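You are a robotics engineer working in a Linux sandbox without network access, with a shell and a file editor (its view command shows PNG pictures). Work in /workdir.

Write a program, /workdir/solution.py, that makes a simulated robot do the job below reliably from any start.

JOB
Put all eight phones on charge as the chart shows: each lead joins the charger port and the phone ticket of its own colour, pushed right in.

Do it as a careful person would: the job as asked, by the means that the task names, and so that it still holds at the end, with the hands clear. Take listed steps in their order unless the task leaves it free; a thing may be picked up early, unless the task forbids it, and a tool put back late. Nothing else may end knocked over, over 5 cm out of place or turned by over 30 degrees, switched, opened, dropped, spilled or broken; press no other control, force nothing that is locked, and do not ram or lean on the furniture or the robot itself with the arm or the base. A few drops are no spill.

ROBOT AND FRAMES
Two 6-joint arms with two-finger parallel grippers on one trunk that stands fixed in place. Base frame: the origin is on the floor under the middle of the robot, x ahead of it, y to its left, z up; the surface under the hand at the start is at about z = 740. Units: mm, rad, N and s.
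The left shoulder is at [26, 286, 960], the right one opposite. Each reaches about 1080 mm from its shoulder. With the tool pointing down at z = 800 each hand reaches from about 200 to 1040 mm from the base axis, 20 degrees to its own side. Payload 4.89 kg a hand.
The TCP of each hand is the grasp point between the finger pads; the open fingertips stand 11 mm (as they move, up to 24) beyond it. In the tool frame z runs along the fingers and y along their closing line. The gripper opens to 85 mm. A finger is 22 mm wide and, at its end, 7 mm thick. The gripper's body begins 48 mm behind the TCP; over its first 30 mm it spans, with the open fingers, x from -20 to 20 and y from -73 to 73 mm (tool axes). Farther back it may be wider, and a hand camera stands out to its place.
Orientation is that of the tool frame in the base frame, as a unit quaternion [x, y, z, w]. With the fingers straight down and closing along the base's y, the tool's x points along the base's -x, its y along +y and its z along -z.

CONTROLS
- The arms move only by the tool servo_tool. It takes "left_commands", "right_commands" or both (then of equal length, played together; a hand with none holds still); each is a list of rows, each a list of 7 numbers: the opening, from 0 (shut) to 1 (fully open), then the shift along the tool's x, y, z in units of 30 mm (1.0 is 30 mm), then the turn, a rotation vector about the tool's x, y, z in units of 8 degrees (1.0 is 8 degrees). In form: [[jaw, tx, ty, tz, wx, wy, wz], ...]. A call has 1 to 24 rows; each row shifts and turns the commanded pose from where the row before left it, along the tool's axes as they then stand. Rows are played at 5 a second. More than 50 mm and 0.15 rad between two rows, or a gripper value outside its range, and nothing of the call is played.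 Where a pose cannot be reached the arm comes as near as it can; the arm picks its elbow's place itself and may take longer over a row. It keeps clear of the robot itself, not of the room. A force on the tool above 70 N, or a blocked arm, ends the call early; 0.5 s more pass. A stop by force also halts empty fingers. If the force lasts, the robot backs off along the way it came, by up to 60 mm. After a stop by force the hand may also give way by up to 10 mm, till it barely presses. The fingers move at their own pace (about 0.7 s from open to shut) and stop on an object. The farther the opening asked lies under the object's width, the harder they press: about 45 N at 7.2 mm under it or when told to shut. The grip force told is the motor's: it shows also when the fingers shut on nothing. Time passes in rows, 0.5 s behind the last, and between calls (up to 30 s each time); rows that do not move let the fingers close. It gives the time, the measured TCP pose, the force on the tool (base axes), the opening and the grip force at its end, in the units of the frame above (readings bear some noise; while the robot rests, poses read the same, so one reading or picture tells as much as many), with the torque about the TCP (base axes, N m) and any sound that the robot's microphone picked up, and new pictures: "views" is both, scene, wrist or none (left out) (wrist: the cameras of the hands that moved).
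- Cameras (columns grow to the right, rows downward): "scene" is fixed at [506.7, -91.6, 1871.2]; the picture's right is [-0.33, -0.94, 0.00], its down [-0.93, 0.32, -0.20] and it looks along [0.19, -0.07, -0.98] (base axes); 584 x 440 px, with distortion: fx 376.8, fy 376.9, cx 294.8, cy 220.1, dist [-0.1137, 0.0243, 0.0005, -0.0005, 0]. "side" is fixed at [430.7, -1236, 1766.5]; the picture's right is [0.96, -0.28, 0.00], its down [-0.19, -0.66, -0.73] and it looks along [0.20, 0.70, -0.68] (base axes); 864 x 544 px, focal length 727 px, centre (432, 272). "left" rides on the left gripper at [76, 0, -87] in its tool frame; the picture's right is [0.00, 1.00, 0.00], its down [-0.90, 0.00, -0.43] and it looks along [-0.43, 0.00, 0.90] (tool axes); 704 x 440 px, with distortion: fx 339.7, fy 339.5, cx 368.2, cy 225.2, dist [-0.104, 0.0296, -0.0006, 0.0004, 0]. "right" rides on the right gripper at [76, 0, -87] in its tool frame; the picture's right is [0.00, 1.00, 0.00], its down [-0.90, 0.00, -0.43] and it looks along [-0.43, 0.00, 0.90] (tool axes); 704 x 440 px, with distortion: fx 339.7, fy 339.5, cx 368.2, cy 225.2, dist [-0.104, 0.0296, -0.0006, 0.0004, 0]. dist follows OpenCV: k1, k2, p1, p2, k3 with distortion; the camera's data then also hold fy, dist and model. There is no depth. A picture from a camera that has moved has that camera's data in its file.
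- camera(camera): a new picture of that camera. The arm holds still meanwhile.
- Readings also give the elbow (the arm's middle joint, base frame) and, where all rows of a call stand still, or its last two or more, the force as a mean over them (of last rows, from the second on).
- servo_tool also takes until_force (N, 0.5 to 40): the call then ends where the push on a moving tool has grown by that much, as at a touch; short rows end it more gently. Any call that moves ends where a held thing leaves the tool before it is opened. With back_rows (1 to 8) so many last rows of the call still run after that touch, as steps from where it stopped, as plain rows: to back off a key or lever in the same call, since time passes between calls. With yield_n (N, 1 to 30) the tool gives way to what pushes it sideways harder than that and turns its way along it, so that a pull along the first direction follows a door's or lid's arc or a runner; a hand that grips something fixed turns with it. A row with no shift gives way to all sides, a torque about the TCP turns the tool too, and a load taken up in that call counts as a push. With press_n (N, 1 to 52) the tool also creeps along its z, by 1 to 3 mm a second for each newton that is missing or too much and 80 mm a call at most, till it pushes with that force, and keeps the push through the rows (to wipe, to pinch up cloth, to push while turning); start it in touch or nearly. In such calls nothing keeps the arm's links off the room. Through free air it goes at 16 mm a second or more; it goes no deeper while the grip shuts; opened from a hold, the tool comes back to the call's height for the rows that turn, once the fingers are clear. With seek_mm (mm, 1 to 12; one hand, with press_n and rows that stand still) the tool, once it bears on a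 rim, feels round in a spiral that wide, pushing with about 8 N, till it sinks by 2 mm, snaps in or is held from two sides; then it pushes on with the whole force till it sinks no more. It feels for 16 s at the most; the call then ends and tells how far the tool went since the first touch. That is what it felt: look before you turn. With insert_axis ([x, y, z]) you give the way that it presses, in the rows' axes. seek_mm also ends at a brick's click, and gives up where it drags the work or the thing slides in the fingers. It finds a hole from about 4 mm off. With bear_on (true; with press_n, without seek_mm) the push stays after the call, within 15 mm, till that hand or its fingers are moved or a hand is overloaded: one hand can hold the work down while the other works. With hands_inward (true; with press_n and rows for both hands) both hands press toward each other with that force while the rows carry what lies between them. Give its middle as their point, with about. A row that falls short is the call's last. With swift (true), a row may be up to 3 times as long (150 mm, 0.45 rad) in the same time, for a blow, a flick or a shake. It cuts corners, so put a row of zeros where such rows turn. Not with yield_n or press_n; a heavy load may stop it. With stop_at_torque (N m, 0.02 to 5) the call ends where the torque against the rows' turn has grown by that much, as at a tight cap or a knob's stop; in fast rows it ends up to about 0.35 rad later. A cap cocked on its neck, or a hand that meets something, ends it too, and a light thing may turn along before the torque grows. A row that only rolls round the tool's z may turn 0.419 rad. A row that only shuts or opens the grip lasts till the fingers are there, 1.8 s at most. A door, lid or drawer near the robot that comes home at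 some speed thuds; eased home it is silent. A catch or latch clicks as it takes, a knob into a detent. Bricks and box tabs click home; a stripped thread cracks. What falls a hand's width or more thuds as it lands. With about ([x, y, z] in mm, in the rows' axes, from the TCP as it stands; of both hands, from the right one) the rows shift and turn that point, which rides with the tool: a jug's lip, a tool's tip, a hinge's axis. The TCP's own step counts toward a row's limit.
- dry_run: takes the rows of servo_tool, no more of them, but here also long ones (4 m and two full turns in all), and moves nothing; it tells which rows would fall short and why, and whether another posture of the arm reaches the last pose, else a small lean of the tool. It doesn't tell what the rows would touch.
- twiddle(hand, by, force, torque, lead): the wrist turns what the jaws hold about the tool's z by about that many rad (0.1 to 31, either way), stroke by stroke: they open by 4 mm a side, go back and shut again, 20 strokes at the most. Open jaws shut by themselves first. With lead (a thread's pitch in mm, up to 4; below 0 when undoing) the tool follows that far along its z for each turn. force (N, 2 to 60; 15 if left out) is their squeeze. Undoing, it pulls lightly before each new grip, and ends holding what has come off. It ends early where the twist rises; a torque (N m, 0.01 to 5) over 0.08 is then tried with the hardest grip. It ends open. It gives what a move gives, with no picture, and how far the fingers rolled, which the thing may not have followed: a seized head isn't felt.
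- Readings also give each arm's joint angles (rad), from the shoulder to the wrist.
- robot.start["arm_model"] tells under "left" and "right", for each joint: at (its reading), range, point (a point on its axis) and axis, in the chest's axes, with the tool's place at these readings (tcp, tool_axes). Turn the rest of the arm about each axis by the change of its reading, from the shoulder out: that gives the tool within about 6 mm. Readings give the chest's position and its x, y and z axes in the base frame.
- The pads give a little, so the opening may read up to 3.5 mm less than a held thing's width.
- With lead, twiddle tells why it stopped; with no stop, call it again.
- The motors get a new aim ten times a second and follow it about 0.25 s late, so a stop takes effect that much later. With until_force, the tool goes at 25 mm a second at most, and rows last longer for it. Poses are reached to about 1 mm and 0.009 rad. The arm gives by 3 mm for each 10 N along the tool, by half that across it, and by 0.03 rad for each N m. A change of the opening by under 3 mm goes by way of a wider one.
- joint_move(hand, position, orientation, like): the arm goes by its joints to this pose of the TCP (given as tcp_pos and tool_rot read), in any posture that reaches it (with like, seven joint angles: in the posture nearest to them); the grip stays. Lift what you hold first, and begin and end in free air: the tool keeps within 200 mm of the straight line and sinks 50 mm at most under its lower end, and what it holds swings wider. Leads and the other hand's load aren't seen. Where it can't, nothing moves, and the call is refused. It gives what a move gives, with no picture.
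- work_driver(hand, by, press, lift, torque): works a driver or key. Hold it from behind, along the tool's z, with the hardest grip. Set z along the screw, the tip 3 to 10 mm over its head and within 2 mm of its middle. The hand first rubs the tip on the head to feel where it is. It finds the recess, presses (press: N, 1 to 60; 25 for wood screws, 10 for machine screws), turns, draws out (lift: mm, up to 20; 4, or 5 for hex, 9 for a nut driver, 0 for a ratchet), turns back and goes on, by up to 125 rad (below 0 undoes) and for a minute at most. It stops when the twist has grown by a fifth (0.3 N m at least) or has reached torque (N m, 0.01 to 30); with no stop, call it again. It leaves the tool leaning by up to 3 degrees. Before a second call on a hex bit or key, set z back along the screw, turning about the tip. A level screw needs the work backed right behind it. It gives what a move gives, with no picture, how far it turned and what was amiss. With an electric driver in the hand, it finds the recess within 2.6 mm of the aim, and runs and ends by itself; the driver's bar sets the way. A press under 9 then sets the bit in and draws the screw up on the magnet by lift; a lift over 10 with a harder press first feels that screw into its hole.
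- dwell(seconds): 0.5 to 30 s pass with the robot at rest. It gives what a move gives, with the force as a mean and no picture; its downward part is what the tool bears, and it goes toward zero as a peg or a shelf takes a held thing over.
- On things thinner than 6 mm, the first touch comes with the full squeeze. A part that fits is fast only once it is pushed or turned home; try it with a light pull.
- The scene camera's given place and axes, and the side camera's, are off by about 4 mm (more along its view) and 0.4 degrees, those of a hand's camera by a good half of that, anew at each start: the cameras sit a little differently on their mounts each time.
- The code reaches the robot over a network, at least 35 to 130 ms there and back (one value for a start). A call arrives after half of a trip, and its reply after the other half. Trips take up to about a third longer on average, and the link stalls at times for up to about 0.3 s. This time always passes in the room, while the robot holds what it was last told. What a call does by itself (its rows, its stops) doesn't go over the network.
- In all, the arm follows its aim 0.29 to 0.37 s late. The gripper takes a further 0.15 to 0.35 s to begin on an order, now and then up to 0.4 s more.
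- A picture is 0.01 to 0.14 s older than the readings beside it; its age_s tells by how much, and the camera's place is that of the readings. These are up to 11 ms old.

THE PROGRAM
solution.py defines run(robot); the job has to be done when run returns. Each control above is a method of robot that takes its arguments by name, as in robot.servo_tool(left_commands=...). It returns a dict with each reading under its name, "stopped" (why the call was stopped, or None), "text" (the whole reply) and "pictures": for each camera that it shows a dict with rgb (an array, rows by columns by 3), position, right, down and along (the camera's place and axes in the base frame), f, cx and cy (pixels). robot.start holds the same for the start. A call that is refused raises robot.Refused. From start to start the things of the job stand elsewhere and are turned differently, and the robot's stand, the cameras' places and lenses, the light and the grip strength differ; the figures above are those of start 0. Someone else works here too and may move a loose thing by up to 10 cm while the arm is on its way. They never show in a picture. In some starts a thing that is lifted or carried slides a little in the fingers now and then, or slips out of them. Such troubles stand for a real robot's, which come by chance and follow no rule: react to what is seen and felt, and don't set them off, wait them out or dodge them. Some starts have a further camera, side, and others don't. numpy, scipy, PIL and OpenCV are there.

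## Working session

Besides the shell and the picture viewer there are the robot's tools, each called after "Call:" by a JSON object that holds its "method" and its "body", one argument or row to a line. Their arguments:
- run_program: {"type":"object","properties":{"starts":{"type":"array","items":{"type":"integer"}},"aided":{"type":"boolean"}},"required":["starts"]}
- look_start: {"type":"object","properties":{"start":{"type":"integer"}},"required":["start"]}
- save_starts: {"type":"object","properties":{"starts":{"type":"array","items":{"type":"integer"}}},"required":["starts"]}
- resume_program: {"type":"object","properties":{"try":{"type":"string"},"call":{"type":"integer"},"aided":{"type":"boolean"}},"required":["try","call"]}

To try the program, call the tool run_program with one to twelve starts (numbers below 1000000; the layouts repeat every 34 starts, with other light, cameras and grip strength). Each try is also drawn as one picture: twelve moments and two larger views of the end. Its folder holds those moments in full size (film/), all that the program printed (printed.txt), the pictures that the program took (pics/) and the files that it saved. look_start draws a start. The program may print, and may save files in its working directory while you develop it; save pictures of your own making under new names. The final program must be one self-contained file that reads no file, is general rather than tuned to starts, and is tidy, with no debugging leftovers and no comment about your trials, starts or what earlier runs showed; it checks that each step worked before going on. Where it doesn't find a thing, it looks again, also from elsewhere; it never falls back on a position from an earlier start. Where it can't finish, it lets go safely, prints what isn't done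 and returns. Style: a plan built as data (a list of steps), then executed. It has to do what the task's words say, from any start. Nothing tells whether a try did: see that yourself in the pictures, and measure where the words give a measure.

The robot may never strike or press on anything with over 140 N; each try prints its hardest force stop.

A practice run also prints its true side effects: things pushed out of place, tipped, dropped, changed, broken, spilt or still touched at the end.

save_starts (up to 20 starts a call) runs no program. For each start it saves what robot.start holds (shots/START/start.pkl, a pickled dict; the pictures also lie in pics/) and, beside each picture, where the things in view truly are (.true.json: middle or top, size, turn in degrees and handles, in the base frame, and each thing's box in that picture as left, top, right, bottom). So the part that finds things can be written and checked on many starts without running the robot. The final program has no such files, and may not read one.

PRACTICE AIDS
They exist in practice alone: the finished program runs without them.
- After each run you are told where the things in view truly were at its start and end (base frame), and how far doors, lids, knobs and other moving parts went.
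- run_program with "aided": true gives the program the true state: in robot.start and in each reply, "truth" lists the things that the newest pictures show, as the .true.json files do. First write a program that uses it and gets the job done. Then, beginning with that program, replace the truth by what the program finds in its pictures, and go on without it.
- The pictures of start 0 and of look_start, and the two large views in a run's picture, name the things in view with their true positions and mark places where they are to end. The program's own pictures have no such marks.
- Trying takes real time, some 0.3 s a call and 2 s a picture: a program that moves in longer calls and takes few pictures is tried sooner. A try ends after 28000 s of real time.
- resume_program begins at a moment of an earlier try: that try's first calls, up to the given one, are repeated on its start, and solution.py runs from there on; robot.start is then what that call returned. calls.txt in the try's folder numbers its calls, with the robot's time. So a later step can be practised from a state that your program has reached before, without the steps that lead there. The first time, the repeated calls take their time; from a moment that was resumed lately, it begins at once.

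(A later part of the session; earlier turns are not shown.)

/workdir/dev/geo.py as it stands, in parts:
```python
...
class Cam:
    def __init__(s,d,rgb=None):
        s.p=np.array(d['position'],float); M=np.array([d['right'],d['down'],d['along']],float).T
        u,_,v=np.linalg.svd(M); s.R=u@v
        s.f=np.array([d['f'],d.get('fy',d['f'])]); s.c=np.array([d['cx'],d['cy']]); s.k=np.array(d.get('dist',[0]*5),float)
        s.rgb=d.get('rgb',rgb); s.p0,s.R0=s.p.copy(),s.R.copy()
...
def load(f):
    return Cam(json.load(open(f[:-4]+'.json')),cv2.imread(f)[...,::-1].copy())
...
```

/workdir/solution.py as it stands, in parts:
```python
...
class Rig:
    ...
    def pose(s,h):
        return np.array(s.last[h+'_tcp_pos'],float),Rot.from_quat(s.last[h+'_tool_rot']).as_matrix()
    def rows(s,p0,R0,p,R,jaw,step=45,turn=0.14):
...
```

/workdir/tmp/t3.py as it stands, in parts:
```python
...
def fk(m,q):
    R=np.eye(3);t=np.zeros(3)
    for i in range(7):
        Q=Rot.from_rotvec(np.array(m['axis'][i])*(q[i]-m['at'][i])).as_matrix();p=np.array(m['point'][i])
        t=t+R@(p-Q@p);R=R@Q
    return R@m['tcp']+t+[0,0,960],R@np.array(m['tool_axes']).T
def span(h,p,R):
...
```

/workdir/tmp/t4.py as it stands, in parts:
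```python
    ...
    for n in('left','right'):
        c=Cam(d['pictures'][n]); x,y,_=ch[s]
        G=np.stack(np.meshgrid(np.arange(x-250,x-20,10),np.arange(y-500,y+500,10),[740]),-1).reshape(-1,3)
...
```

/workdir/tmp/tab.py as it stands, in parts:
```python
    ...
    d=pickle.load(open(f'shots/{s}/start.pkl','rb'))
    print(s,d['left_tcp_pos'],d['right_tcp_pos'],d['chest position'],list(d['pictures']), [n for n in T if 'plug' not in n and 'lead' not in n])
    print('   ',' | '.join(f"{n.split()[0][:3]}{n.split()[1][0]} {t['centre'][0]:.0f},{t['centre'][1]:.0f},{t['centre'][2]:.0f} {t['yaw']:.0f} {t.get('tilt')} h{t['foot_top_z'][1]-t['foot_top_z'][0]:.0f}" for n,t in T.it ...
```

View /workdir/tmp/a.png

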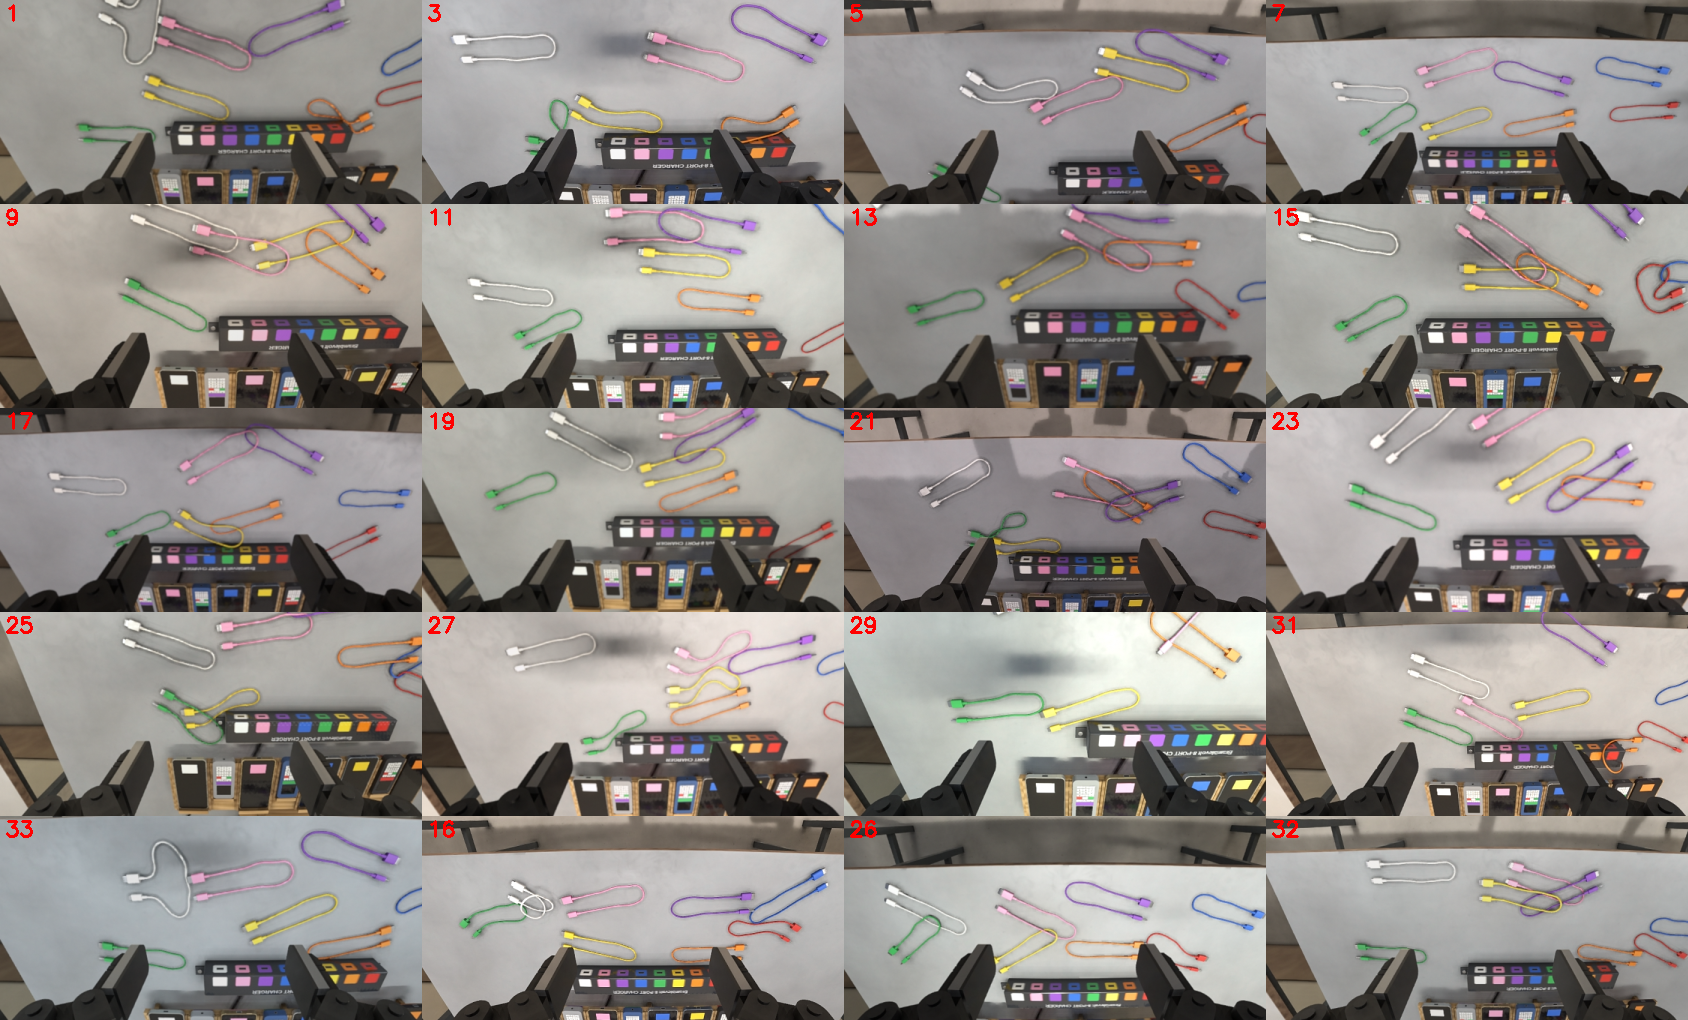

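```bash
cd /workdir; cat > dev/p1_base.py <<'E'
"""Puts eight phones on charge: each lead goes from the charger port to the phone of its colour.

Units are mm, degrees and N. A hand's pose is (x, y, z, heading, lean, roll): the fingers point
down, the camera rides behind them, and a held plug points along the heading.
"""
import cv2
import numpy as np
from scipy.optimize import least_squares
from scipy.spatial.transform import Rotation

HANDS = ("left", "right")
COLOURS = ("red", "orange", "yellow", "green", "blue", "purple", "pink", "white")  # ports, from the left
HUES = {"red": 3, "orange": 28, "yellow": 53, "green": 130, "blue": 222, "purple": 277, "pink": 336}

# The charger and the rack, from the middle of the row of ports; x is the way in.
PORT_PITCH = 45.0
PORT_HEIGHT = 30.0
FRONT_LABEL = (28.0, 22.0)
TOP_LABEL = (28.0, 25.0)
TOP_LABEL_AT = (15.45, 20.1)
CHARGER_BOX = ((0.0, 56.0), (-190.0, 190.0))

FINGER_REACH = 23.7     # fingertips beyond the TCP when nearly shut
FINGER_WIDTH = 22.0
FINGER_THICK = 7.0
FULL_OPENING = 85.0
UP = np.array([0.0, 0.0, 1.0])


# ---------------------------------------------------------------- geometry

def attitude(heading, lean=0.0, roll=0.0):
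    """Axes of a thing that points along the heading with its nose raised by lean."""
    return Rotation.from_euler("ZYX", [heading, -lean, roll], degrees=True).as_matrix()


def tool_axes(pose):
    return attitude(*pose[3:6]) * [-1.0, 1.0, -1.0]


def angles_of(axes):
    heading, dip, roll = Rotation.from_matrix(axes).as_euler("ZYX", degrees=True)
    return np.array([heading, -dip, roll])


def wrap(angle):
    return (angle + 180.0) % 360.0 - 180.0


def unit(vectors):
    return vectors / np.maximum(np.linalg.norm(vectors, axis=-1, keepdims=True), 1e-9)


def sample(image, pixels):
    """The image's values at an array of (column, row) places; zero outside it."""
    flat = pixels.reshape(-1, pixels.shape[-2], 2).astype(np.float32)
    values = cv2.remap(image, flat[..., 0], flat[..., 1], cv2.INTER_LINEAR)
    return values.reshape(pixels.shape[:-1] + image.shape[2:])


def ramp(values, low, high):
    return np.clip((values - low) / (high - low), 0.0, 1.0)


def disc(diameter):
    return cv2.getStructuringElement(cv2.MORPH_ELLIPSE, (diameter, diameter))


# ---------------------------------------------------------------- pictures

class View:
    """A picture with the camera that took it."""

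    def __init__(self, picture, mount=None):
        self.rgb = np.asarray(picture["rgb"], np.float32)
        self.size = np.array(self.rgb.shape[1::-1])
        self.focal = np.array([picture["f"], picture.get("fy", picture["f"])])
        self.centre = np.array([picture["cx"], picture["cy"]])
        self.dist = np.array(picture.get("dist", np.zeros(5)), float)
        self.told_place = np.array(picture["position"], float)
        told = np.array([picture["right"], picture["down"], picture["along"]], float).T
        self.told_axes = Rotation.from_matrix(told).as_matrix()
        self.remount(np.zeros(6) if mount is None else mount)
        self.maps = {}
        self.grey = self.table_colour()

    def remount(self, mount):
        """Corrects the told pose by a shift (mm) and a turn (0.01 rad) in the camera's axes."""
        self.place = self.told_place + self.told_axes @ mount[:3]
        self.axes = self.told_axes @ Rotation.from_rotvec(mount[3:] / 100).as_matrix()
        return self

    def project(self, points):
        local = (np.asarray(points, float) - self.place) @ self.axes
        depth = np.maximum(local[..., 2], 1.0)
        x, y = local[..., 0] / depth, local[..., 1] / depth
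        k1, k2, p1, p2, k3 = self.dist
        r = np.minimum(x * x + y * y, 4.0)
        scale = 1 + r * (k1 + r * (k2 + r * k3))
        bent = np.stack([x * scale + 2 * p1 * x * y + p2 * (r + 2 * x * x),
                         y * scale + p1 * (r + 2 * y * y) + 2 * p2 * x * y], -1)
        return bent * self.focal + self.centre

    def inside(self, pixels, margin=3):
        return ((pixels > margin) & (pixels < self.size - 1 - margin)).all(-1)

    def table_colour(self):
        """The colour of the grey table, which fills most of the brighter part of a picture."""
        pixels = self.rgb[:int(0.62 * self.size[1]):4, ::4].reshape(-1, 3)
        top = pixels.max(1)
        plain = pixels[top - pixels.min(1) < 0.22 * top]
        if len(plain) < 100:
            plain = pixels
        level = plain.sum(1)
        return np.median(plain[level >= 0.7 * np.percentile(level, 85)], 0)

    def hue_and_strength(self):
        if "hue" not in self.maps:
            even = cv2.GaussianBlur(self.rgb, (0, 0), 0.6) / self.grey
            top, bottom = even.max(2), even.min(2)
            self.maps["hue"] = cv2.cvtColor(even, cv2.COLOR_RGB2HSV)[..., 0]
            self.maps["strength"] = (top - bottom) / (top + 0.12)
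            self.maps["level"] = even.mean(2)
        return self.maps["hue"], self.maps["strength"]

    def likeness(self, colour):
        """How much each pixel looks like that colour, from 0 to 1."""
        if colour not in self.maps:
            hue, strength = self.hue_and_strength()
            if colour == "white":
                level = self.maps["level"]
                around = cv2.blur(cv2.morphologyEx(level, cv2.MORPH_OPEN, disc(51)), (25, 25))
                like = ramp(level / (around + 0.02), 1.04, 1.16) * ramp(strength, 0.16, 0.09) * ramp(level, 0.6, 0.8)
            else:
                off = {name: np.abs(wrap(hue - value)) for name, value in HUES.items()}
                own = off.pop(colour)
                rival = np.minimum.reduce(list(off.values()))
                full = 0.2 if colour == "pink" else 0.34
                like = ramp(rival - own, -6, 6) * ramp(own, 40, 25) * ramp(strength, 0.3 * full, full)
            self.maps[colour] = like.astype(np.float32)
        return self.maps[colour]


def level_grid(x_range, y_range, z, step):
    """Points of a level rectangle, with x down the rows and y along the columns."""
    x, y = np.meshgrid(np.arange(*x_range, step), np.arange(*y_range, step), indexing="ij")
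    return np.stack([x, y, np.full_like(x, z, dtype=float)], -1)


def image_normals(view, points, outward, along):
    """Pixels of edge points, and the edges' outward normals in the picture."""
    pixels = view.project(points)
    tangent = unit(view.project(points + 0.1 * along) - pixels)
    normals = tangent[:, ::-1] * [-1, 1]
    side = ((view.project(points + 0.1 * outward) - pixels) * normals).sum(1)
    return pixels, normals * np.sign(side)[:, None]


def peak(values, places):
    """Place and height of each row's highest value, between the samples."""
    best = np.clip(values.argmax(1), 1, len(places) - 2)
    before, at, after = (values[np.arange(len(best)), best + shift] for shift in (-1, 0, 1))
    shift = np.clip(0.5 * (before - after) / np.minimum(before - 2 * at + after, -1e-6), -1, 1)
    return places[best] + shift * (places[1] - places[0]), at


def falling_edges(image, pixels, normals, reach):
    """How far along each normal the image falls most steeply, and by how much a pixel."""
    steps = np.arange(-reach - 1, reach + 1.01, 0.25)
    profile = sample(image, pixels[:, None] + steps[:, None] * normals[:, None])
    return peak(profile[:, :-4] - profile[:, 4:], steps[2:-2])


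# ---------------------------------------------------------------- the charger

class Site:
    """The charger's frame."""

    def __init__(self, x, y, z, heading):
        self.origin = np.array([x, y, z], float)
        self.heading = float(heading)
        self.axes = attitude(heading)
        self.table = z - PORT_HEIGHT

    def to_base(self, local):
        return np.asarray(local, float) @ self.axes.T + self.origin

    def to_local(self, points):
        return (np.asarray(points, float) - self.origin) @ self.axes

    def pose(self, x, y, height, heading=0.0, lean=0.0):
        """A hand's pose at a height over the table."""
        return np.r_[self.to_base([x, y, height - PORT_HEIGHT]), self.heading + heading, lean, 0.0]


def port_y(colour):
    return (3.5 - COLOURS.index(colour)) * PORT_PITCH


def spot_charger(views, table):
    """The rough place of the row of coloured labels on the charger's top, or None."""
    step = 3.0
    grid = level_grid((450, 1100), (-750, 550), table + PORT_HEIGHT + TOP_LABEL_AT[1], step)
    pixels = [view.project(grid) for view in views]
    patches = {}
    for colour in HUES:
        seen = [cv2.blur(sample(view.likeness(colour), at), (7, 7)) for view, at in zip(views, pixels)]
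        patches[colour] = 0.7 * np.max(seen, 0) + 0.3 * np.mean(seen, 0)
    best, site = 3.5, None
    for heading in np.arange(-20, 20.1, 1.0):
        axes = attitude(heading)
        score = 0
        for colour, patch in patches.items():
            dx, dy, _ = axes @ [TOP_LABEL_AT[0], port_y(colour), 0] / step
            score = score + cv2.warpAffine(patch, np.float32([[1, 0, -dy], [0, 1, -dx]]), patch.shape[::-1])
        cell = np.unravel_index(score.argmax(), score.shape)
        if score[cell] > best:
            best, site = score[cell], Site(*grid[cell][:2], table + PORT_HEIGHT, heading)
    return site


def rectangle_edges(width, height, corner, step):
    """Rows of (a, b, outward a, outward b) along the straight parts of a rectangle."""
    rows = []
    for sign in (-1, 1):
        for a in np.linspace(corner - width / 2, width / 2 - corner, int((width - 2 * corner) / step) + 1):
            rows.append((a, sign * height / 2, 0, sign))
        for b in np.linspace(corner - height / 2, height / 2 - corner, int((height - 2 * corner) / step) + 1):
            rows.append((sign * width / 2, b, sign, 0))
    return np.array(rows, float)


def label_edges():
    """Points, outward normals and tangents of the edges of the charger's labels."""
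    parts = []
    for size, second, (x, z) in ((FRONT_LABEL, UP, (0, 0)), (TOP_LABEL, np.eye(3)[0], TOP_LABEL_AT)):
        edges = rectangle_edges(*size, 4.0, 4.0)
        plane = np.array([[0.0, 1.0, 0.0], second])
        for colour in COLOURS:
            parts.append([edges[:, :2] @ plane + [x, port_y(colour), z], edges[:, 2:] @ plane, edges[:, :1:-1] @ plane])
    return [np.vstack(part) for part in zip(*parts)]


def fit_charger(views, site):
    """Fits the charger and the hand cameras' mounts to the labels' edges.

    views maps each hand to its pictures. Gives the site, the mounts and the share of edges that agree.
    """
    points, outward, along = label_edges()
    hands = list(views)
    pairs = [(4 + 6 * index, view, view.rgb.sum(2)) for index, hand in enumerate(hands) for view in views[hand]]
    guess = np.r_[site.origin, site.heading, np.zeros(6 * len(hands))]
    height = site.origin[2]
    for reach in (14, 10, 6, 3, 2, 1.5):
        site = Site(*guess[:4])
        found = []
        for at, view, light in pairs:
            pixels, normals = image_normals(view.remount(guess[at:at + 6]), site.to_base(points),
                                            outward @ site.axes.T, along @ site.axes.T)
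            offset, fall = falling_edges(light, pixels, normals, reach)
            good = (fall > 20) & (np.abs(offset) < reach) & view.inside(pixels, reach + 2)
            found.append((good, (pixels + offset[:, None] * normals)[good], normals[good]))

        def misfit(x):
            placed = Site(*x[:4]).to_base(points)
            gaps = [((view.remount(x[at:at + 6]).project(placed[good]) - target) * normals).sum(1)
                    for (at, view, _), (good, target, normals) in zip(pairs, found)]
            return np.concatenate(gaps + [[0.2 * (x[2] - height)], x[4:] * np.tile([.2, .2, .2, .8, .8, .8], len(hands))])

        guess = least_squares(misfit, guess, loss="cauchy", f_scale=reach / 4, max_nfev=12).x
    agree = np.mean(np.abs(misfit(guess)) < 0.6)
    return Site(*guess[:4]), {hand: guess[4 + 6 * i:10 + 6 * i] for i, hand in enumerate(hands)}, agree


# ---------------------------------------------------------------- the arms

class Arm:
    """One arm, moved through lists of poses."""

    def __init__(self, robot, hand):
        self.robot, self.hand = robot, hand
        self.reading = robot.start
        self.opening = FULL_OPENING
        self.mount = np.zeros(6)
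        self.side = 1.0 if hand == "left" else -1.0
        model = robot.start["arm_model"][hand]
        joints = np.array(model["point"], float)
        self.shoulder = joints[0] + robot.start["chest position"]
        self.span = np.linalg.norm(joints[3] - joints[0]) + np.linalg.norm(joints[4] - joints[3])
        self.offset = np.linalg.norm(joints[5] - joints[4])
        along = np.array(model["tool_axes"][2], float)
        self.tool_length = (model["tcp"] - joints[5]) @ along
        self.wrist = np.linalg.norm(np.cross(joints[6] - joints[5], along))
        self.roll_limit = np.degrees(model["range"][6][1])

    def read(self, name):
        return np.array(self.reading[f"{self.hand}_{name}"], float)

    @property
    def pose(self):
        angles = angles_of(Rotation.from_quat(self.read("tool_rot")).as_matrix() * [-1.0, 1.0, -1.0])
        joints = self.read("joint angles")
        wound = self.side * np.degrees(joints[6] - joints[0])
        angles[0] = wound + wrap(angles[0] - wound)
        return np.r_[self.read("tcp_pos"), angles]

    def slack(self, pose):
        """What the arm has to spare at that pose: mm of stretch and degrees of wrist roll."""
        along = tool_axes(pose)[:, 2]
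        wrist = pose[:3] - self.tool_length * along - self.shoulder
        bearing = np.arctan2(wrist[1], wrist[0]) + self.side * np.arcsin(min(1, self.offset / np.hypot(*wrist[:2])))
        normal = np.array([-np.sin(bearing), np.cos(bearing), 0.0])
        link = wrist - self.wrist * unit(np.cross(along, normal))
        stretch = np.linalg.norm(link - normal * (link @ normal))
        return self.span - stretch, self.roll_limit - abs(pose[3] - np.degrees(bearing))

    def reaches(self, pose):
        stretch, roll = self.slack(pose)
        return stretch > 8 and roll > 9

    def within_reach(self, pose):
        """The pose, drawn toward the shoulder as far as is needed."""
        pose = np.array(pose, float)
        while self.slack(pose)[0] < 12:
            pose[:2] += 4 * unit(self.shoulder[:2] - pose[:2])
        return pose

    def play(self, rows, **options):
        """Plays rows of shifts and turns with the present opening; tells whether they ran to the end."""
        rows = [[float(self.opening / FULL_OPENING)] + [float(value) for value in row] for row in rows]
        for first in range(0, len(rows), 24):
            self.reading = self.robot.servo_tool(**{f"{self.hand}_commands": rows[first:first + 24]}, **options)
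            if self.reading["stopped"]:
                return False
        return True

    def move(self, *poses, step=45.0, turn=8.2, rest=1, **options):
        """Goes through the poses in straight lines."""
        rows, last = [], self.pose
        for pose in poses:
            way = np.asarray(pose, float) - last
            count = int(np.ceil(max(np.linalg.norm(way[:3]) / step, np.linalg.norm(way[3:]) / turn, 1e-6)))
            for _ in range(count):
                axes, last = tool_axes(last), last + way / count
                twist = Rotation.from_matrix(axes.T @ tool_axes(last)).as_rotvec(degrees=True)
                rows.append(np.r_[axes.T @ way[:3] / count / 30, twist / 8])
        return self.play(rows + [np.zeros(6)] * rest, **options)

    def grip(self, opening):
        self.opening = opening
        self.play([np.zeros(6)])

    def look(self):
        return View(self.robot.camera(camera=self.hand)["pictures"][self.hand], self.mount)
E
cat > dev/x_debug.py <<'E'

import time, pickle
class Spy:
    def __init__(s, robot):
        s._r = robot; s.start = robot.start; s.Refused = robot.Refused; s.log = []; s.n = 0; s.t0 = time.time()
    def __getattr__(s, name):
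        def call(**k):
            r = getattr(s._r, name)(**k); s.n += 1
            e = {a: b for a, b in r.items() if a not in ('text', 'pictures')}
            e['call'] = name; e['real'] = time.time() - s.t0; e['args'] = k; e['n'] = s.n
            s.log.append(e)
            return r
        return call
    def save(s):
        pickle.dump(s.log, open('log.pkl', 'wb'))
E
cat > dev/x_survey.py <<'E'
def run(robot):
    robot=Spy(robot); print('wall',time.time())
    arms={h:Arm(robot,h) for h in HANDS}
    site=spot_charger([View(robot.start['pictures'][n]) for n in ('left','right','scene')],robot.start['chest position'][2]-220)
    print(site.origin,site.heading)
    V={h:[] for h in HANDS}
    L,R=arms['left'],arms['right']
    for p in [(-140,330,300,0,0),(-70,230,150,-50,10),(30,200,130,-10,30),(-60,130,130,20,25)]:
        if p[2]==300: R.move([500,-600,1050,0,0,0])
        L.move(L.within_reach(site.pose(*p))); V['left'].append(L.look())
    L.move(np.r_[L.pose[:2],1000,0,0,0],[450,450,1050,0,0,0])
    for p in [(-140,-330,300,0,0),(-140,0,300,0,0),(-60,60,130,-40,10),(30,110,130,0,30),(30,-30,130,0,30),(30,-200,130,0,30),(-60,-120,130,45,10)]:
        R.move(R.within_reach(site.pose(*p))); V['right'].append(R.look())
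    t=time.time()
    site,m,ag=fit_charger({h:V[h][1:] for h in V},site)
    print(site.origin,site.heading,m,ag,time.time()-t)
    for p in [(-150,-400,130,-90,0),(-150,-160,130,-90,0),(-150,-100,130,60,0)]:
        R.move(R.within_reach(site.pose(*p))); R.look()
    robot.save(); print('wall',time.time())
E
cat dev/p1_base.py dev/x_debug.py dev/x_survey.py > solution.py
cat > tmp/t5.py <<'E'
import sys,pickle,time; sys.path.insert(0,'dev')
from p1_base import *
ch=pickle.load(open('tmp/chargers.pkl','rb'))
for s in range(34):
    d=pickle.load(open(f'shots/{s}/start.pkl','rb')); t=time.time()
    S=spot_charger([View(d['pictures'][n]) for n in ('left','right','scene')],740)
    print(s,(S.origin[:2]-ch[s][:2],S.heading) if S else None,end=' ')
print(time.time()-t)
class R: start=d
for h in HANDS:
    a=Arm(R,h); print(a.span,a.offset,a.tool_length,a.wrist,a.pose,a.slack(a.pose),d[h+'_joint angles'])
E
python3 tmp/t5.py
```

```text
0 (array([-1.,  1.]), 0.0) 1 (array([0., 0.]), 0.0) 2 (array([-1., -1.]), 1.0) 3 (array([1., 1.]), 0.0) 4 (array([-1., -2.]), 0.0) 5 (array([-2.,  2.]), 1.0) 6 (array([-2., -2.]), 0.0) 7 (array([-1., -1.]), 0.0) 8 (array([0., 1.]), 1.0) 9 (array([0., 1.]), 0.0) 10 (array([-2., -1.]), -2.0) 11 (array([-3.,  0.]), 0.0) 12 (array([ 3., -1.]), 1.0) 13 (array([-1.,  0.]), 0.0) 14 (array([-2., -2.]), 0.0) 15 (array([0., 0.]), 1.0) 16 (array([ 0., -2.]), 0.0) 17 (array([-1., -1.]), 0.0) 18 (array([0., 1.]), 0.0) 19 (array([-2., -2.]), 0.0) 20 (array([0., 0.]), 0.0) 21 (array([-1., -1.]), 0.0) 22 (array([-1., -2.]), -1.0) 23 (array([-3.,  0.]), 1.0) 24 (array([-2., -5.]), 0.0) 25 (array([-1.,  2.]), 0.0) 26 (array([-1., -1.]), 0.0) 27 (array([-2.,  2.]), -2.0) 28 (array([1., 0.]), 1.0) 29 (array([-3., -2.]), -2.0) 30 (array([1., 0.]), 0.0) 31 (array([1.,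 0.]), 1.0) 32 (array([-3., -2.]), 3.0) 33 (array([4., 1.]), 1.0) 1.6690633296966553
816.9891335803259 126.97480064957769 242.00983 100.01587908538619 [ 628.3  176.8 1095.2    0.    -0.     0. ] (np.float64(186.43952035928373), np.float64(163.66887517803065)) [0.185, 0.269, 0.0, 1.384, 1.653, 1.571, 0.185]
817.1123590369048 127.00677147302031 241.99999999999997 100.04004198319797 [ 577.2 -389.7 1003.3    0.    -0.     0. ] (np.float64(323.77797476765755), np.float64(164.14233652264065)) [-0.202, 0.079, 0.0, 1.852, 1.932, 1.571, -0.202]
```

Call:
{"method": "run_program", "body": {
  "starts": [27,29,28,21,1,16]
}}

```text
start 27: the program ran to its end; ended at 45 s after 30 calls; force stops 0; side effects: none; picture: runs/005_start27/film.png
truly, at the start (base frame, mm): orange lead middle [770.0, -90.0, 742.0]; orange usb plug middle [720.0, -2.0, 744.0], turned 20.0 degrees; orange phone plug middle [754.0, 10.0, 743.0], turned 20.0 degrees; red lead middle [783.0, 284.0, 742.0]; red usb plug middle [799.0, 384.0, 744.0], turned -19.0 degrees; red phone plug middle [834.0, 374.0, 744.0], turned -19.0 degrees; yellow lead middle [705.0, -76.0, 742.0]; yellow usb plug middle [718.0, -160.0, 744.0], turned -177.0 degrees; yellow phone plug middle [754.0, -158.0, 743.0], turned -177.0 degrees; blue lead middle [639.0, 227.0, 742.0]; blue usb plug middle [580.0, 310.0, 744.0], turned 25.0 degrees; blue phone plug middle [613.0, 325.0, 743.0], turned 25.0 degrees; green lead middle [818.0, -277.0, 742.0]; green usb plug middle [849.0, -362.0, 744.0], turned -169.0 degrees; green phone plug middle [885.0, -358.0, 744.0], turned -169.0 degrees; pink lead middle [641.0, -68.0, 742.0]
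truly, at the end (base frame, mm): orange lead middle [770.0, -90.0, 742.0]; orange usb plug middle [720.0, -2.0, 744.0], turned 20.0 degrees; orange phone plug middle [754.0, 10.0, 743.0], turned 20.0 degrees; red lead middle [783.0, 284.0, 742.0]; red usb plug middle [799.0, 384.0, 744.0], turned -19.0 degrees; red phone plug middle [834.0, 374.0, 744.0], turned -19.0 degrees; yellow lead middle [705.0, -76.0, 742.0]; yellow usb plug middle [718.0, -160.0, 744.0], turned -177.0 degrees; yellow phone plug middle [754.0, -158.0, 743.0], turned -177.0 degrees; blue lead middle [639.0, 227.0, 742.0]; blue usb plug middle [580.0, 310.0, 744.0], turned 25.0 degrees; blue phone plug middle [613.0, 325.0, 743.0], turned 25.0 degrees; green lead middle [818.0, -277.0, 742.0]; green usb plug middle [849.0, -362.0, 744.0], turned -169.0 degrees; green phone plug middle [885.0, -358.0, 744.0], turned -169.0 degrees; pink lead middle [641.0, -68.0, 742.0]
wall 1797868126.213462
[825. -78. 770.] -2.0
[824.92763192 -79.85595258 770.75599442] -0.004539459775302991 {'left': array([-0.96905025, -0.19993383,  1.3991998 ,  0.09286004, -0.15468559,
       -0.08775918]), 'right': array([ 1.25935989,  0.31661782, -0.98326053, -0.06790662,  0.00771042,
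        0.31210886])} 0.8351851851851851 1.0237317085266113
wall 1797868188.6899426

start 29: the program ran to its end; ended at 46 s after 30 calls; force stops 0; side effects: none; picture: runs/005_start29/film.png
truly, at the start (base frame, mm): orange lead middle [667.0, -161.0, 742.0]; orange usb plug middle [695.0, -65.0, 744.0], turned -26.0 degrees; orange phone plug middle [728.0, -79.0, 743.0], turned -27.0 degrees; red lead middle [746.0, 142.0, 742.0]; red usb plug middle [705.0, 235.0, 744.0], turned 13.0 degrees; red phone plug middle [739.0, 246.0, 744.0], turned 13.0 degrees; yellow lead middle [794.0, -296.0, 742.0]; yellow usb plug middle [808.0, -396.0, 744.0], turned -162.0 degrees; yellow phone plug middle [843.0, -385.0, 743.0], turned -162.0 degrees; blue lead middle [649.0, 91.0, 742.0]; blue usb plug middle [636.0, 190.0, 744.0], turned -16.0 degrees; blue phone plug middle [671.0, 180.0, 743.0], turned -16.0 degrees; green lead middle [797.0, -474.0, 742.0]; green usb plug middle [789.0, -574.0, 744.0], turned -177.0 degrees; green phone plug middle [825.0, -574.0, 744.0], turned -177.0 degrees; pink lead middle [590.0, -154.0, 744.0]
truly, at the end (base frame, mm): orange lead middle [667.0, -161.0, 742.0]; orange usb plug middle [695.0, -65.0, 744.0], turned -26.0 degrees; orange phone plug middle [728.0, -79.0, 743.0], turned -27.0 degrees; red lead middle [746.0, 142.0, 742.0]; red usb plug middle [705.0, 235.0, 744.0], turned 13.0 degrees; red phone plug middle [739.0, 246.0, 744.0], turned 13.0 degrees; yellow lead middle [794.0, -296.0, 742.0]; yellow usb plug middle [808.0, -396.0, 744.0], turned -162.0 degrees; yellow phone plug middle [843.0, -385.0, 743.0], turned -162.0 degrees; blue lead middle [649.0, 91.0, 742.0];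 blue usb plug middle [636.0, 190.0, 744.0], turned -16.0 degrees; blue phone plug middle [671.0, 180.0, 743.0], turned -16.0 degrees; green lead middle [797.0, -474.0, 742.0]; green usb plug middle [789.0, -574.0, 744.0], turned -177.0 degrees; green phone plug middle [825.0, -574.0, 744.0], turned -177.0 degrees; pink lead middle [590.0, -154.0, 744.0]
wall 1797868085.377948
[ 822.  -132.   770.1] -2.0
[ 825.33294256 -130.00339831  770.6657278 ] 0.014724039774010987 {'left': array([ 1.78821767,  1.54438471, -1.91318898, -0.27087896,  0.24319619,
       -0.42181293]), 'right': array([ 1.60206651,  0.8261705 , -0.9973404 , -0.25517525, -0.47438662,
       -0.45740489])} 0.8578199052132701 1.023641586303711
wall 1797868155.1219473

start 28: the program ran to its end; ended at 40 s after 30 calls; force stops 2, the hardest at 107 N; side effects: none; picture: runs/005_start28/film.png
truly, at the start (base frame, mm): orange lead middle [797.0, -144.0, 742.0]; orange usb plug middle [723.0, -75.0, 744.0], turned 37.0 degrees; orange phone plug middle [752.0, -54.0, 743.0], turned 37.0 degrees; red lead middle [915.0, -7.0, 743.0]; red usb plug middle [890.0, 90.0, 744.0], turned 7.0 degrees; red phone plug middle [925.0, 97.0, 744.0], turned 7.0 degrees; yellow lead middle [807.0, -279.0, 742.0]; yellow usb plug middle [742.0, -357.0, 744.0], turned 150.0 degrees; yellow phone plug middle [774.0, -374.0, 743.0], turned 150.0 degrees; blue lead middle [638.0, -55.0, 742.0]; blue usb plug middle [649.0, 45.0, 744.0], turned -16.0 degrees; blue phone plug middle [683.0, 35.0, 743.0], turned -16.0 degrees; green lead middle [864.0, -559.0, 742.0]; green usb plug middle [807.0, -643.0, 744.0], turned 156.0 degrees; green phone plug middle [838.0, -660.0, 744.0], turned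 156.0 degrees; pink lead middle [662.0, -294.0, 742.0]
truly, at the end (base frame, mm): orange lead middle [797.0, -144.0, 742.0]; orange usb plug middle [723.0, -75.0, 744.0], turned 37.0 degrees; orange phone plug middle [752.0, -54.0, 743.0], turned 37.0 degrees; red lead middle [915.0, -7.0, 743.0]; red usb plug middle [890.0, 90.0, 744.0], turned 7.0 degrees; red phone plug middle [925.0, 97.0, 744.0], turned 7.0 degrees; yellow lead middle [807.0, -279.0, 742.0]; yellow usb plug middle [742.0, -357.0, 744.0], turned 150.0 degrees; yellow phone plug middle [774.0, -374.0, 743.0], turned 150.0 degrees; blue lead middle [638.0, -55.0, 742.0]; blue usb plug middle [649.0, 45.0, 744.0], turned -16.0 degrees; blue phone plug middle [683.0, 35.0, 743.0], turned -16.0 degrees; green lead middle [864.0, -559.0, 742.0]; green usb plug middle [807.0, -643.0, 744.0], turned 156.0 degrees; green phone plug middle [838.0, -660.0, 744.0], turned 156.0 degrees; pink lead middle [662.0, -294.0, 742.0]
wall 1797868081.6997492
[ 870.  -282.   769.9] 2.0
[ 875.14232744 -280.91576881  767.35291843] 0.2300094597671976 {'left': array([ 0.78968993, -2.82963045,  3.4464229 , -0.34045916,  0.79081883,
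        0.23377412]), 'right': array([ 0.2853378 , -1.73131885,  1.51425818, -0.51619963, -0.11854156,
       -0.59597624])} 0.7796411856474259 1.5970706939697266
wall 1797868149.0849895

start 21: the program ran to its end; ended at 49 s after 30 calls; force stops 0; side effects: none; picture: runs/005_start21/film.png
truly, at the start (base frame, mm): orange lead middle [658.0, -91.0, 743.0]; orange usb plug middle [695.0, 4.0, 745.0], turned -30.0 degrees; orange phone plug middle [728.0, -19.0, 743.0], turned -30.0 degrees; red lead middle [736.0, 219.0, 742.0]; red usb plug middle [744.0, 321.0, 744.0], turned -15.0 degrees; red phone plug middle [780.0, 314.0, 744.0], turned -15.0 degrees; yellow lead middle [807.0, -276.0, 742.0]; yellow usb plug middle [788.0, -369.0, 744.0], turned 165.0 degrees; yellow phone plug middle [823.0, -378.0, 743.0], turned 165.0 degrees; blue lead middle [590.0, 124.0, 742.0]; blue usb plug middle [618.0, 221.0, 744.0], turned -27.0 degrees; blue phone plug middle [650.0, 204.0, 743.0], turned -27.0 degrees; green lead middle [754.0, -345.0, 743.0]; green usb plug middle [769.0, -420.0, 744.0], turned 164.0 degrees; green phone plug middle [802.0, -433.0, 744.0], turned 164.0 degrees; pink lead middle [653.0, -102.0, 744.0]
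truly, at the end (base frame, mm): orange lead middle [658.0, -91.0, 743.0]; orange usb plug middle [695.0, 4.0, 745.0], turned -30.0 degrees; orange phone plug middle [728.0, -19.0, 743.0], turned -30.0 degrees; red lead middle [736.0, 219.0, 742.0]; red usb plug middle [744.0, 321.0, 744.0], turned -15.0 degrees; red phone plug middle [780.0, 314.0, 744.0], turned -15.0 degrees; yellow lead middle [807.0, -276.0, 742.0]; yellow usb plug middle [788.0, -369.0, 744.0], turned 165.0 degrees; yellow phone plug middle [823.0, -378.0, 743.0], turned 165.0 degrees; blue lead middle [590.0, 124.0, 742.0]; blue usb plug middle [618.0, 221.0, 744.0], turned -27.0 degrees; blue phone plug middle [650.0, 204.0, 743.0], turned -27.0 degrees; green lead middle [754.0, -345.0, 743.0]; green usb plug middle [769.0, -420.0, 744.0], turned 164.0 degrees; green phone plug middle [802.0, -433.0, 744.0], turned 164.0 degrees; pink lead middle [653.0, -102.0, 744.0]
wall 1797868127.734281
[ 822.  -129.   770.1] 0.0
[ 825.25159534 -130.39464857  770.71737129] 0.012762394099990075 {'left': array([ 2.3592912 ,  1.26565855, -2.31675833,  0.28770191,  0.04311529,
       -0.03215111]), 'right': array([-0.8706439 ,  0.80687723,  1.68124486, -0.14534517, -0.34916132,
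       -0.42010821])} 0.8672014260249554 1.0728871822357178
wall 1797868193.4539425

start 1: the program ran to its end; ended at 45 s after 30 calls; force stops 0; side effects: none; picture: runs/005_start1/film.png
truly, at the start (base frame, mm): orange lead middle [814.0, -11.0, 743.0]; orange usb plug middle [814.0, 62.0, 744.0], turned 33.0 degrees; orange phone plug middle [845.0, 82.0, 743.0], turned 33.0 degrees; red lead middle [757.0, 145.0, 742.0]; red usb plug middle [715.0, 237.0, 744.0], turned 14.0 degrees; red phone plug middle [750.0, 249.0, 744.0], turned 14.0 degrees; yellow lead middle [781.0, -318.0, 742.0]; yellow usb plug middle [728.0, -403.0, 744.0], turned 157.0 degrees; yellow phone plug middle [761.0, -417.0, 743.0], turned 157.0 degrees; blue lead middle [669.0, 128.0, 742.0]; blue usb plug middle [599.0, 201.0, 744.0], turned 34.0 degrees; blue phone plug middle [629.0, 221.0, 743.0], turned 34.0 degrees; green lead middle [865.0, -489.0, 742.0]; green usb plug middle [843.0, -589.0, 744.0], turned 178.0 degrees; green phone plug middle [879.0, -592.0, 744.0], turned 178.0 degrees; pink lead middle [670.0, -276.0, 742.0]
truly, at the end (base frame, mm): orange lead middle [814.0, -11.0, 743.0]; orange usb plug middle [814.0, 62.0, 744.0], turned 33.0 degrees; orange phone plug middle [845.0, 82.0, 743.0], turned 33.0 degrees; red lead middle [757.0, 145.0, 742.0]; red usb plug middle [715.0, 237.0, 744.0], turned 14.0 degrees; red phone plug middle [750.0, 249.0, 744.0], turned 14.0 degrees; yellow lead middle [781.0, -318.0, 742.0]; yellow usb plug middle [728.0, -403.0, 744.0], turned 157.0 degrees; yellow phone plug middle [761.0, -417.0, 743.0], turned 157.0 degrees; blue lead middle [669.0, 128.0, 742.0]; blue usb plug middle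 [599.0, 201.0, 744.0], turned 34.0 degrees; blue phone plug middle [629.0, 221.0, 743.0], turned 34.0 degrees; green lead middle [865.0, -489.0, 742.0]; green usb plug middle [843.0, -589.0, 744.0], turned 178.0 degrees; green phone plug middle [879.0, -592.0, 744.0], turned 178.0 degrees; pink lead middle [670.0, -276.0, 742.0]
wall 1797868083.748952
[ 825. -180.  770.] 0.0
[ 825.30119002 -180.09272335  771.25789252] -0.03643424935683981 {'left': array([-0.01917089,  1.3594095 , -0.81092028,  0.40948988, -0.16033026,
        0.05325626]), 'right': array([-1.15602339, -0.73016507, -2.09298259, -0.05525195, -0.05617271,
        0.31296259])} 0.7898230088495575 1.8677330017089844
wall 1797868152.1449645

start 16: the program ran to its end; ended at 49 s after 30 calls; force stops 0; side effects: none; picture: runs/005_start16/film.png
truly, at the start (base frame, mm): orange lead middle [792.0, -54.0, 742.0]; orange usb plug middle [770.0, 45.0, 744.0], turned 2.0 degrees; orange phone plug middle [806.0, 46.0, 743.0], turned 2.0 degrees; red lead middle [717.0, 74.0, 742.0]; red usb plug middle [717.0, 177.0, 744.0], turned -28.0 degrees; red phone plug middle [750.0, 162.0, 744.0], turned -28.0 degrees; yellow lead middle [775.0, -286.0, 742.0]; yellow usb plug middle [732.0, -377.0, 744.0], turned 165.0 degrees; yellow phone plug middle [766.0, -386.0, 743.0], turned 165.0 degrees; blue lead middle [654.0, 113.0, 742.0]; blue usb plug middle [582.0, 184.0, 744.0], turned 35.0 degrees; blue phone plug middle [612.0, 205.0, 743.0], turned 35.0 degrees; green lead middle [682.0, -536.0, 742.0]; green usb plug middle [705.0, -637.0, 744.0], turned -142.0 degrees; green phone plug middle [735.0, -617.0, 744.0], turned -142.0 degrees; pink lead middle [642.0, -266.0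, 742.0]
truly, at the end (base frame, mm): orange lead middle [792.0, -54.0, 742.0]; orange usb plug middle [770.0, 45.0, 744.0], turned 2.0 degrees; orange phone plug middle [806.0, 46.0, 743.0], turned 2.0 degrees; red lead middle [717.0, 74.0, 742.0]; red usb plug middle [717.0, 177.0, 744.0], turned -28.0 degrees; red phone plug middle [750.0, 162.0, 744.0], turned -28.0 degrees; yellow lead middle [775.0, -286.0, 742.0]; yellow usb plug middle [732.0, -377.0, 744.0], turned 165.0 degrees; yellow phone plug middle [766.0, -386.0, 743.0], turned 165.0 degrees; blue lead middle [654.0, 113.0, 742.0]; blue usb plug middle [582.0, 184.0, 744.0], turned 35.0 degrees; blue phone plug middle [612.0, 205.0, 743.0], turned 35.0 degrees; green lead middle [682.0, -536.0, 742.0]; green usb plug middle [705.0, -637.0, 744.0], turned -142.0 degrees; green phone plug middle [735.0, -617.0, 744.0], turned -142.0 degrees; pink lead middle [642.0, -266.0, 742.0]
wall 1797868081.704612
[ 825.  -180.   770.1] 0.0
[ 825.10802615 -181.22103506  770.25087913] 0.011333536329723806 {'left': array([-2.33305326,  1.83949255, -1.89009046,  0.04764019,  1.02518121,
        0.03520268]), 'right': array([-0.43322911, -1.31597694, -5.37453328, -0.2934161 ,  0.33745111,
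        0.08842851])} 0.8905043162199 1.7319416999816895
wall 1797868154.5479765
```

```bash
cd /workdir; for R in $(ls -d runs/* | tail -6); do echo $R; cat $R/printed.txt; done
```

```text
runs/005_start1
wall 1797868083.748952
[ 825. -180.  770.] 0.0
[ 825.30119002 -180.09272335  771.25789252] -0.03643424935683981 {'left': array([-0.01917089,  1.3594095 , -0.81092028,  0.40948988, -0.16033026,
        0.05325626]), 'right': array([-1.15602339, -0.73016507, -2.09298259, -0.05525195, -0.05617271,
        0.31296259])} 0.7898230088495575 1.8677330017089844
wall 1797868152.1449645
runs/005_start16
wall 1797868081.704612
[ 825.  -180.   770.1] 0.0
[ 825.10802615 -181.22103506  770.25087913] 0.011333536329723806 {'left': array([-2.33305326,  1.83949255, -1.89009046,  0.04764019,  1.02518121,
        0.03520268]), 'right': array([-0.43322911, -1.31597694, -5.37453328, -0.2934161 ,  0.33745111,
        0.08842851])} 0.8905043162199 1.7319416999816895
wall 1797868154.5479765
runs/005_start21
wall 1797868127.734281
[ 822.  -129.   770.1] 0.0
[ 825.25159534 -130.39464857  770.71737129] 0.012762394099990075 {'left': array([ 2.3592912 ,  1.26565855, -2.31675833,  0.28770191,  0.04311529,
       -0.03215111]), 'right': array([-0.8706439 ,  0.80687723,  1.68124486, -0.14534517, -0.34916132,
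       -0.42010821])} 0.8672014260249554 1.0728871822357178
wall 1797868193.4539425
runs/005_start27
wall 1797868126.213462
[825. -78. 770.] -2.0
[824.92763192 -79.85595258 770.75599442] -0.004539459775302991 {'left': array([-0.96905025, -0.19993383,  1.3991998 ,  0.09286004, -0.15468559,
       -0.08775918]), 'right': array([ 1.25935989,  0.31661782, -0.98326053, -0.06790662,  0.00771042,
        0.31210886])} 0.8351851851851851 1.0237317085266113
wall 1797868188.6899426
runs/005_start28
wall 1797868081.6997492
[ 870.  -282.   769.9] 2.0
[ 875.14232744 -280.91576881  767.35291843] 0.2300094597671976 {'left': array([ 0.78968993, -2.82963045,  3.4464229 , -0.34045916,  0.79081883,
        0.23377412]), 'right': array([ 0.2853378 , -1.73131885,  1.51425818, -0.51619963, -0.11854156,
       -0.59597624])} 0.7796411856474259 1.5970706939697266
wall 1797868149.0849895
runs/005_start29
wall 1797868085.377948
[ 822.  -132.   770.1] -2.0
[ 825.33294256 -130.00339831  770.6657278 ] 0.014724039774010987 {'left': array([ 1.78821767,  1.54438471, -1.91318898, -0.27087896,  0.24319619,
       -0.42181293]), 'right': array([ 1.60206651,  0.8261705 , -0.9973404 , -0.25517525, -0.47438662,
       -0.45740489])} 0.8578199052132701 1.023641586303711
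wall 1797868155.1219473
```

```bash
cd /workdir; python3 - <<'E'
import pickle
for e in pickle.load(open('runs/005_start28/log.pkl','rb')):
    if e['call']=='servo_tool' and e['n']<14: print(e['n'],e['time'],e['stopped'],e['left_tcp_pos'],e['left_elbow'],e['right_tcp_pos'],e['left_contact_force'],e['right_contact_force'])
E
```

```text
1 3.6 None [544.9, 131.9, 1063.3] [116.3, 397.7, 1381.1] [499.9, -599.9, 1050.8] [0.5, -0.1, 0.7] [-0.8, 0.6, 0.7]
2 5.5 None [718.7, 41.7, 1040.1] [299.4, 328.8, 1297.0] [500.1, -599.7, 1050.8] [0.3, -0.7, 0.2] [1.2, 0.1, 0.5]
4 8.1 None [792.3, -53.0, 889.8] [373.4, 283.4, 1210.5] [500.1, -599.6, 1050.8] [-0.5, 0.0, 0.5] [0.0, 0.2, 0.4]
6 10.4 None [893.0, -81.8, 870.5] [406.2, 247.6, 1138.9] [500.1, -599.7, 1050.7] [0.0, 0.6, -0.6] [-0.1, -0.7, -0.3]
8 12.3 None [805.0, -153.5, 869.4] [380.5, 189.4, 1113.8] [499.9, -599.9, 1050.7] [-0.2, -0.1, -0.2] [-0.1, -1.0, -0.2]
10 14.2 None [804.4, -152.3, 930.9] [403.2, 200.1, 1078.2] [500.2, -599.6, 1050.7] [0.6, -0.4, 0.4] [0.5, -0.4, 1.0]
11 16.4 None [804.4, -152.2, 931.0] [403.2, 200.1, 1078.2] [741.0, -616.2, 1038.5] [-0.6, 0.6, 0.2] [-0.4, 0.4, -0.2]
13 19.1 None [804.4, -152.1, 931.0] [403.2, 200.1, 1078.2] [729.5, -285.8, 1037.7] [0.5, 0.3, 0.7] [-0.5, 0.6, 0.1]
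```

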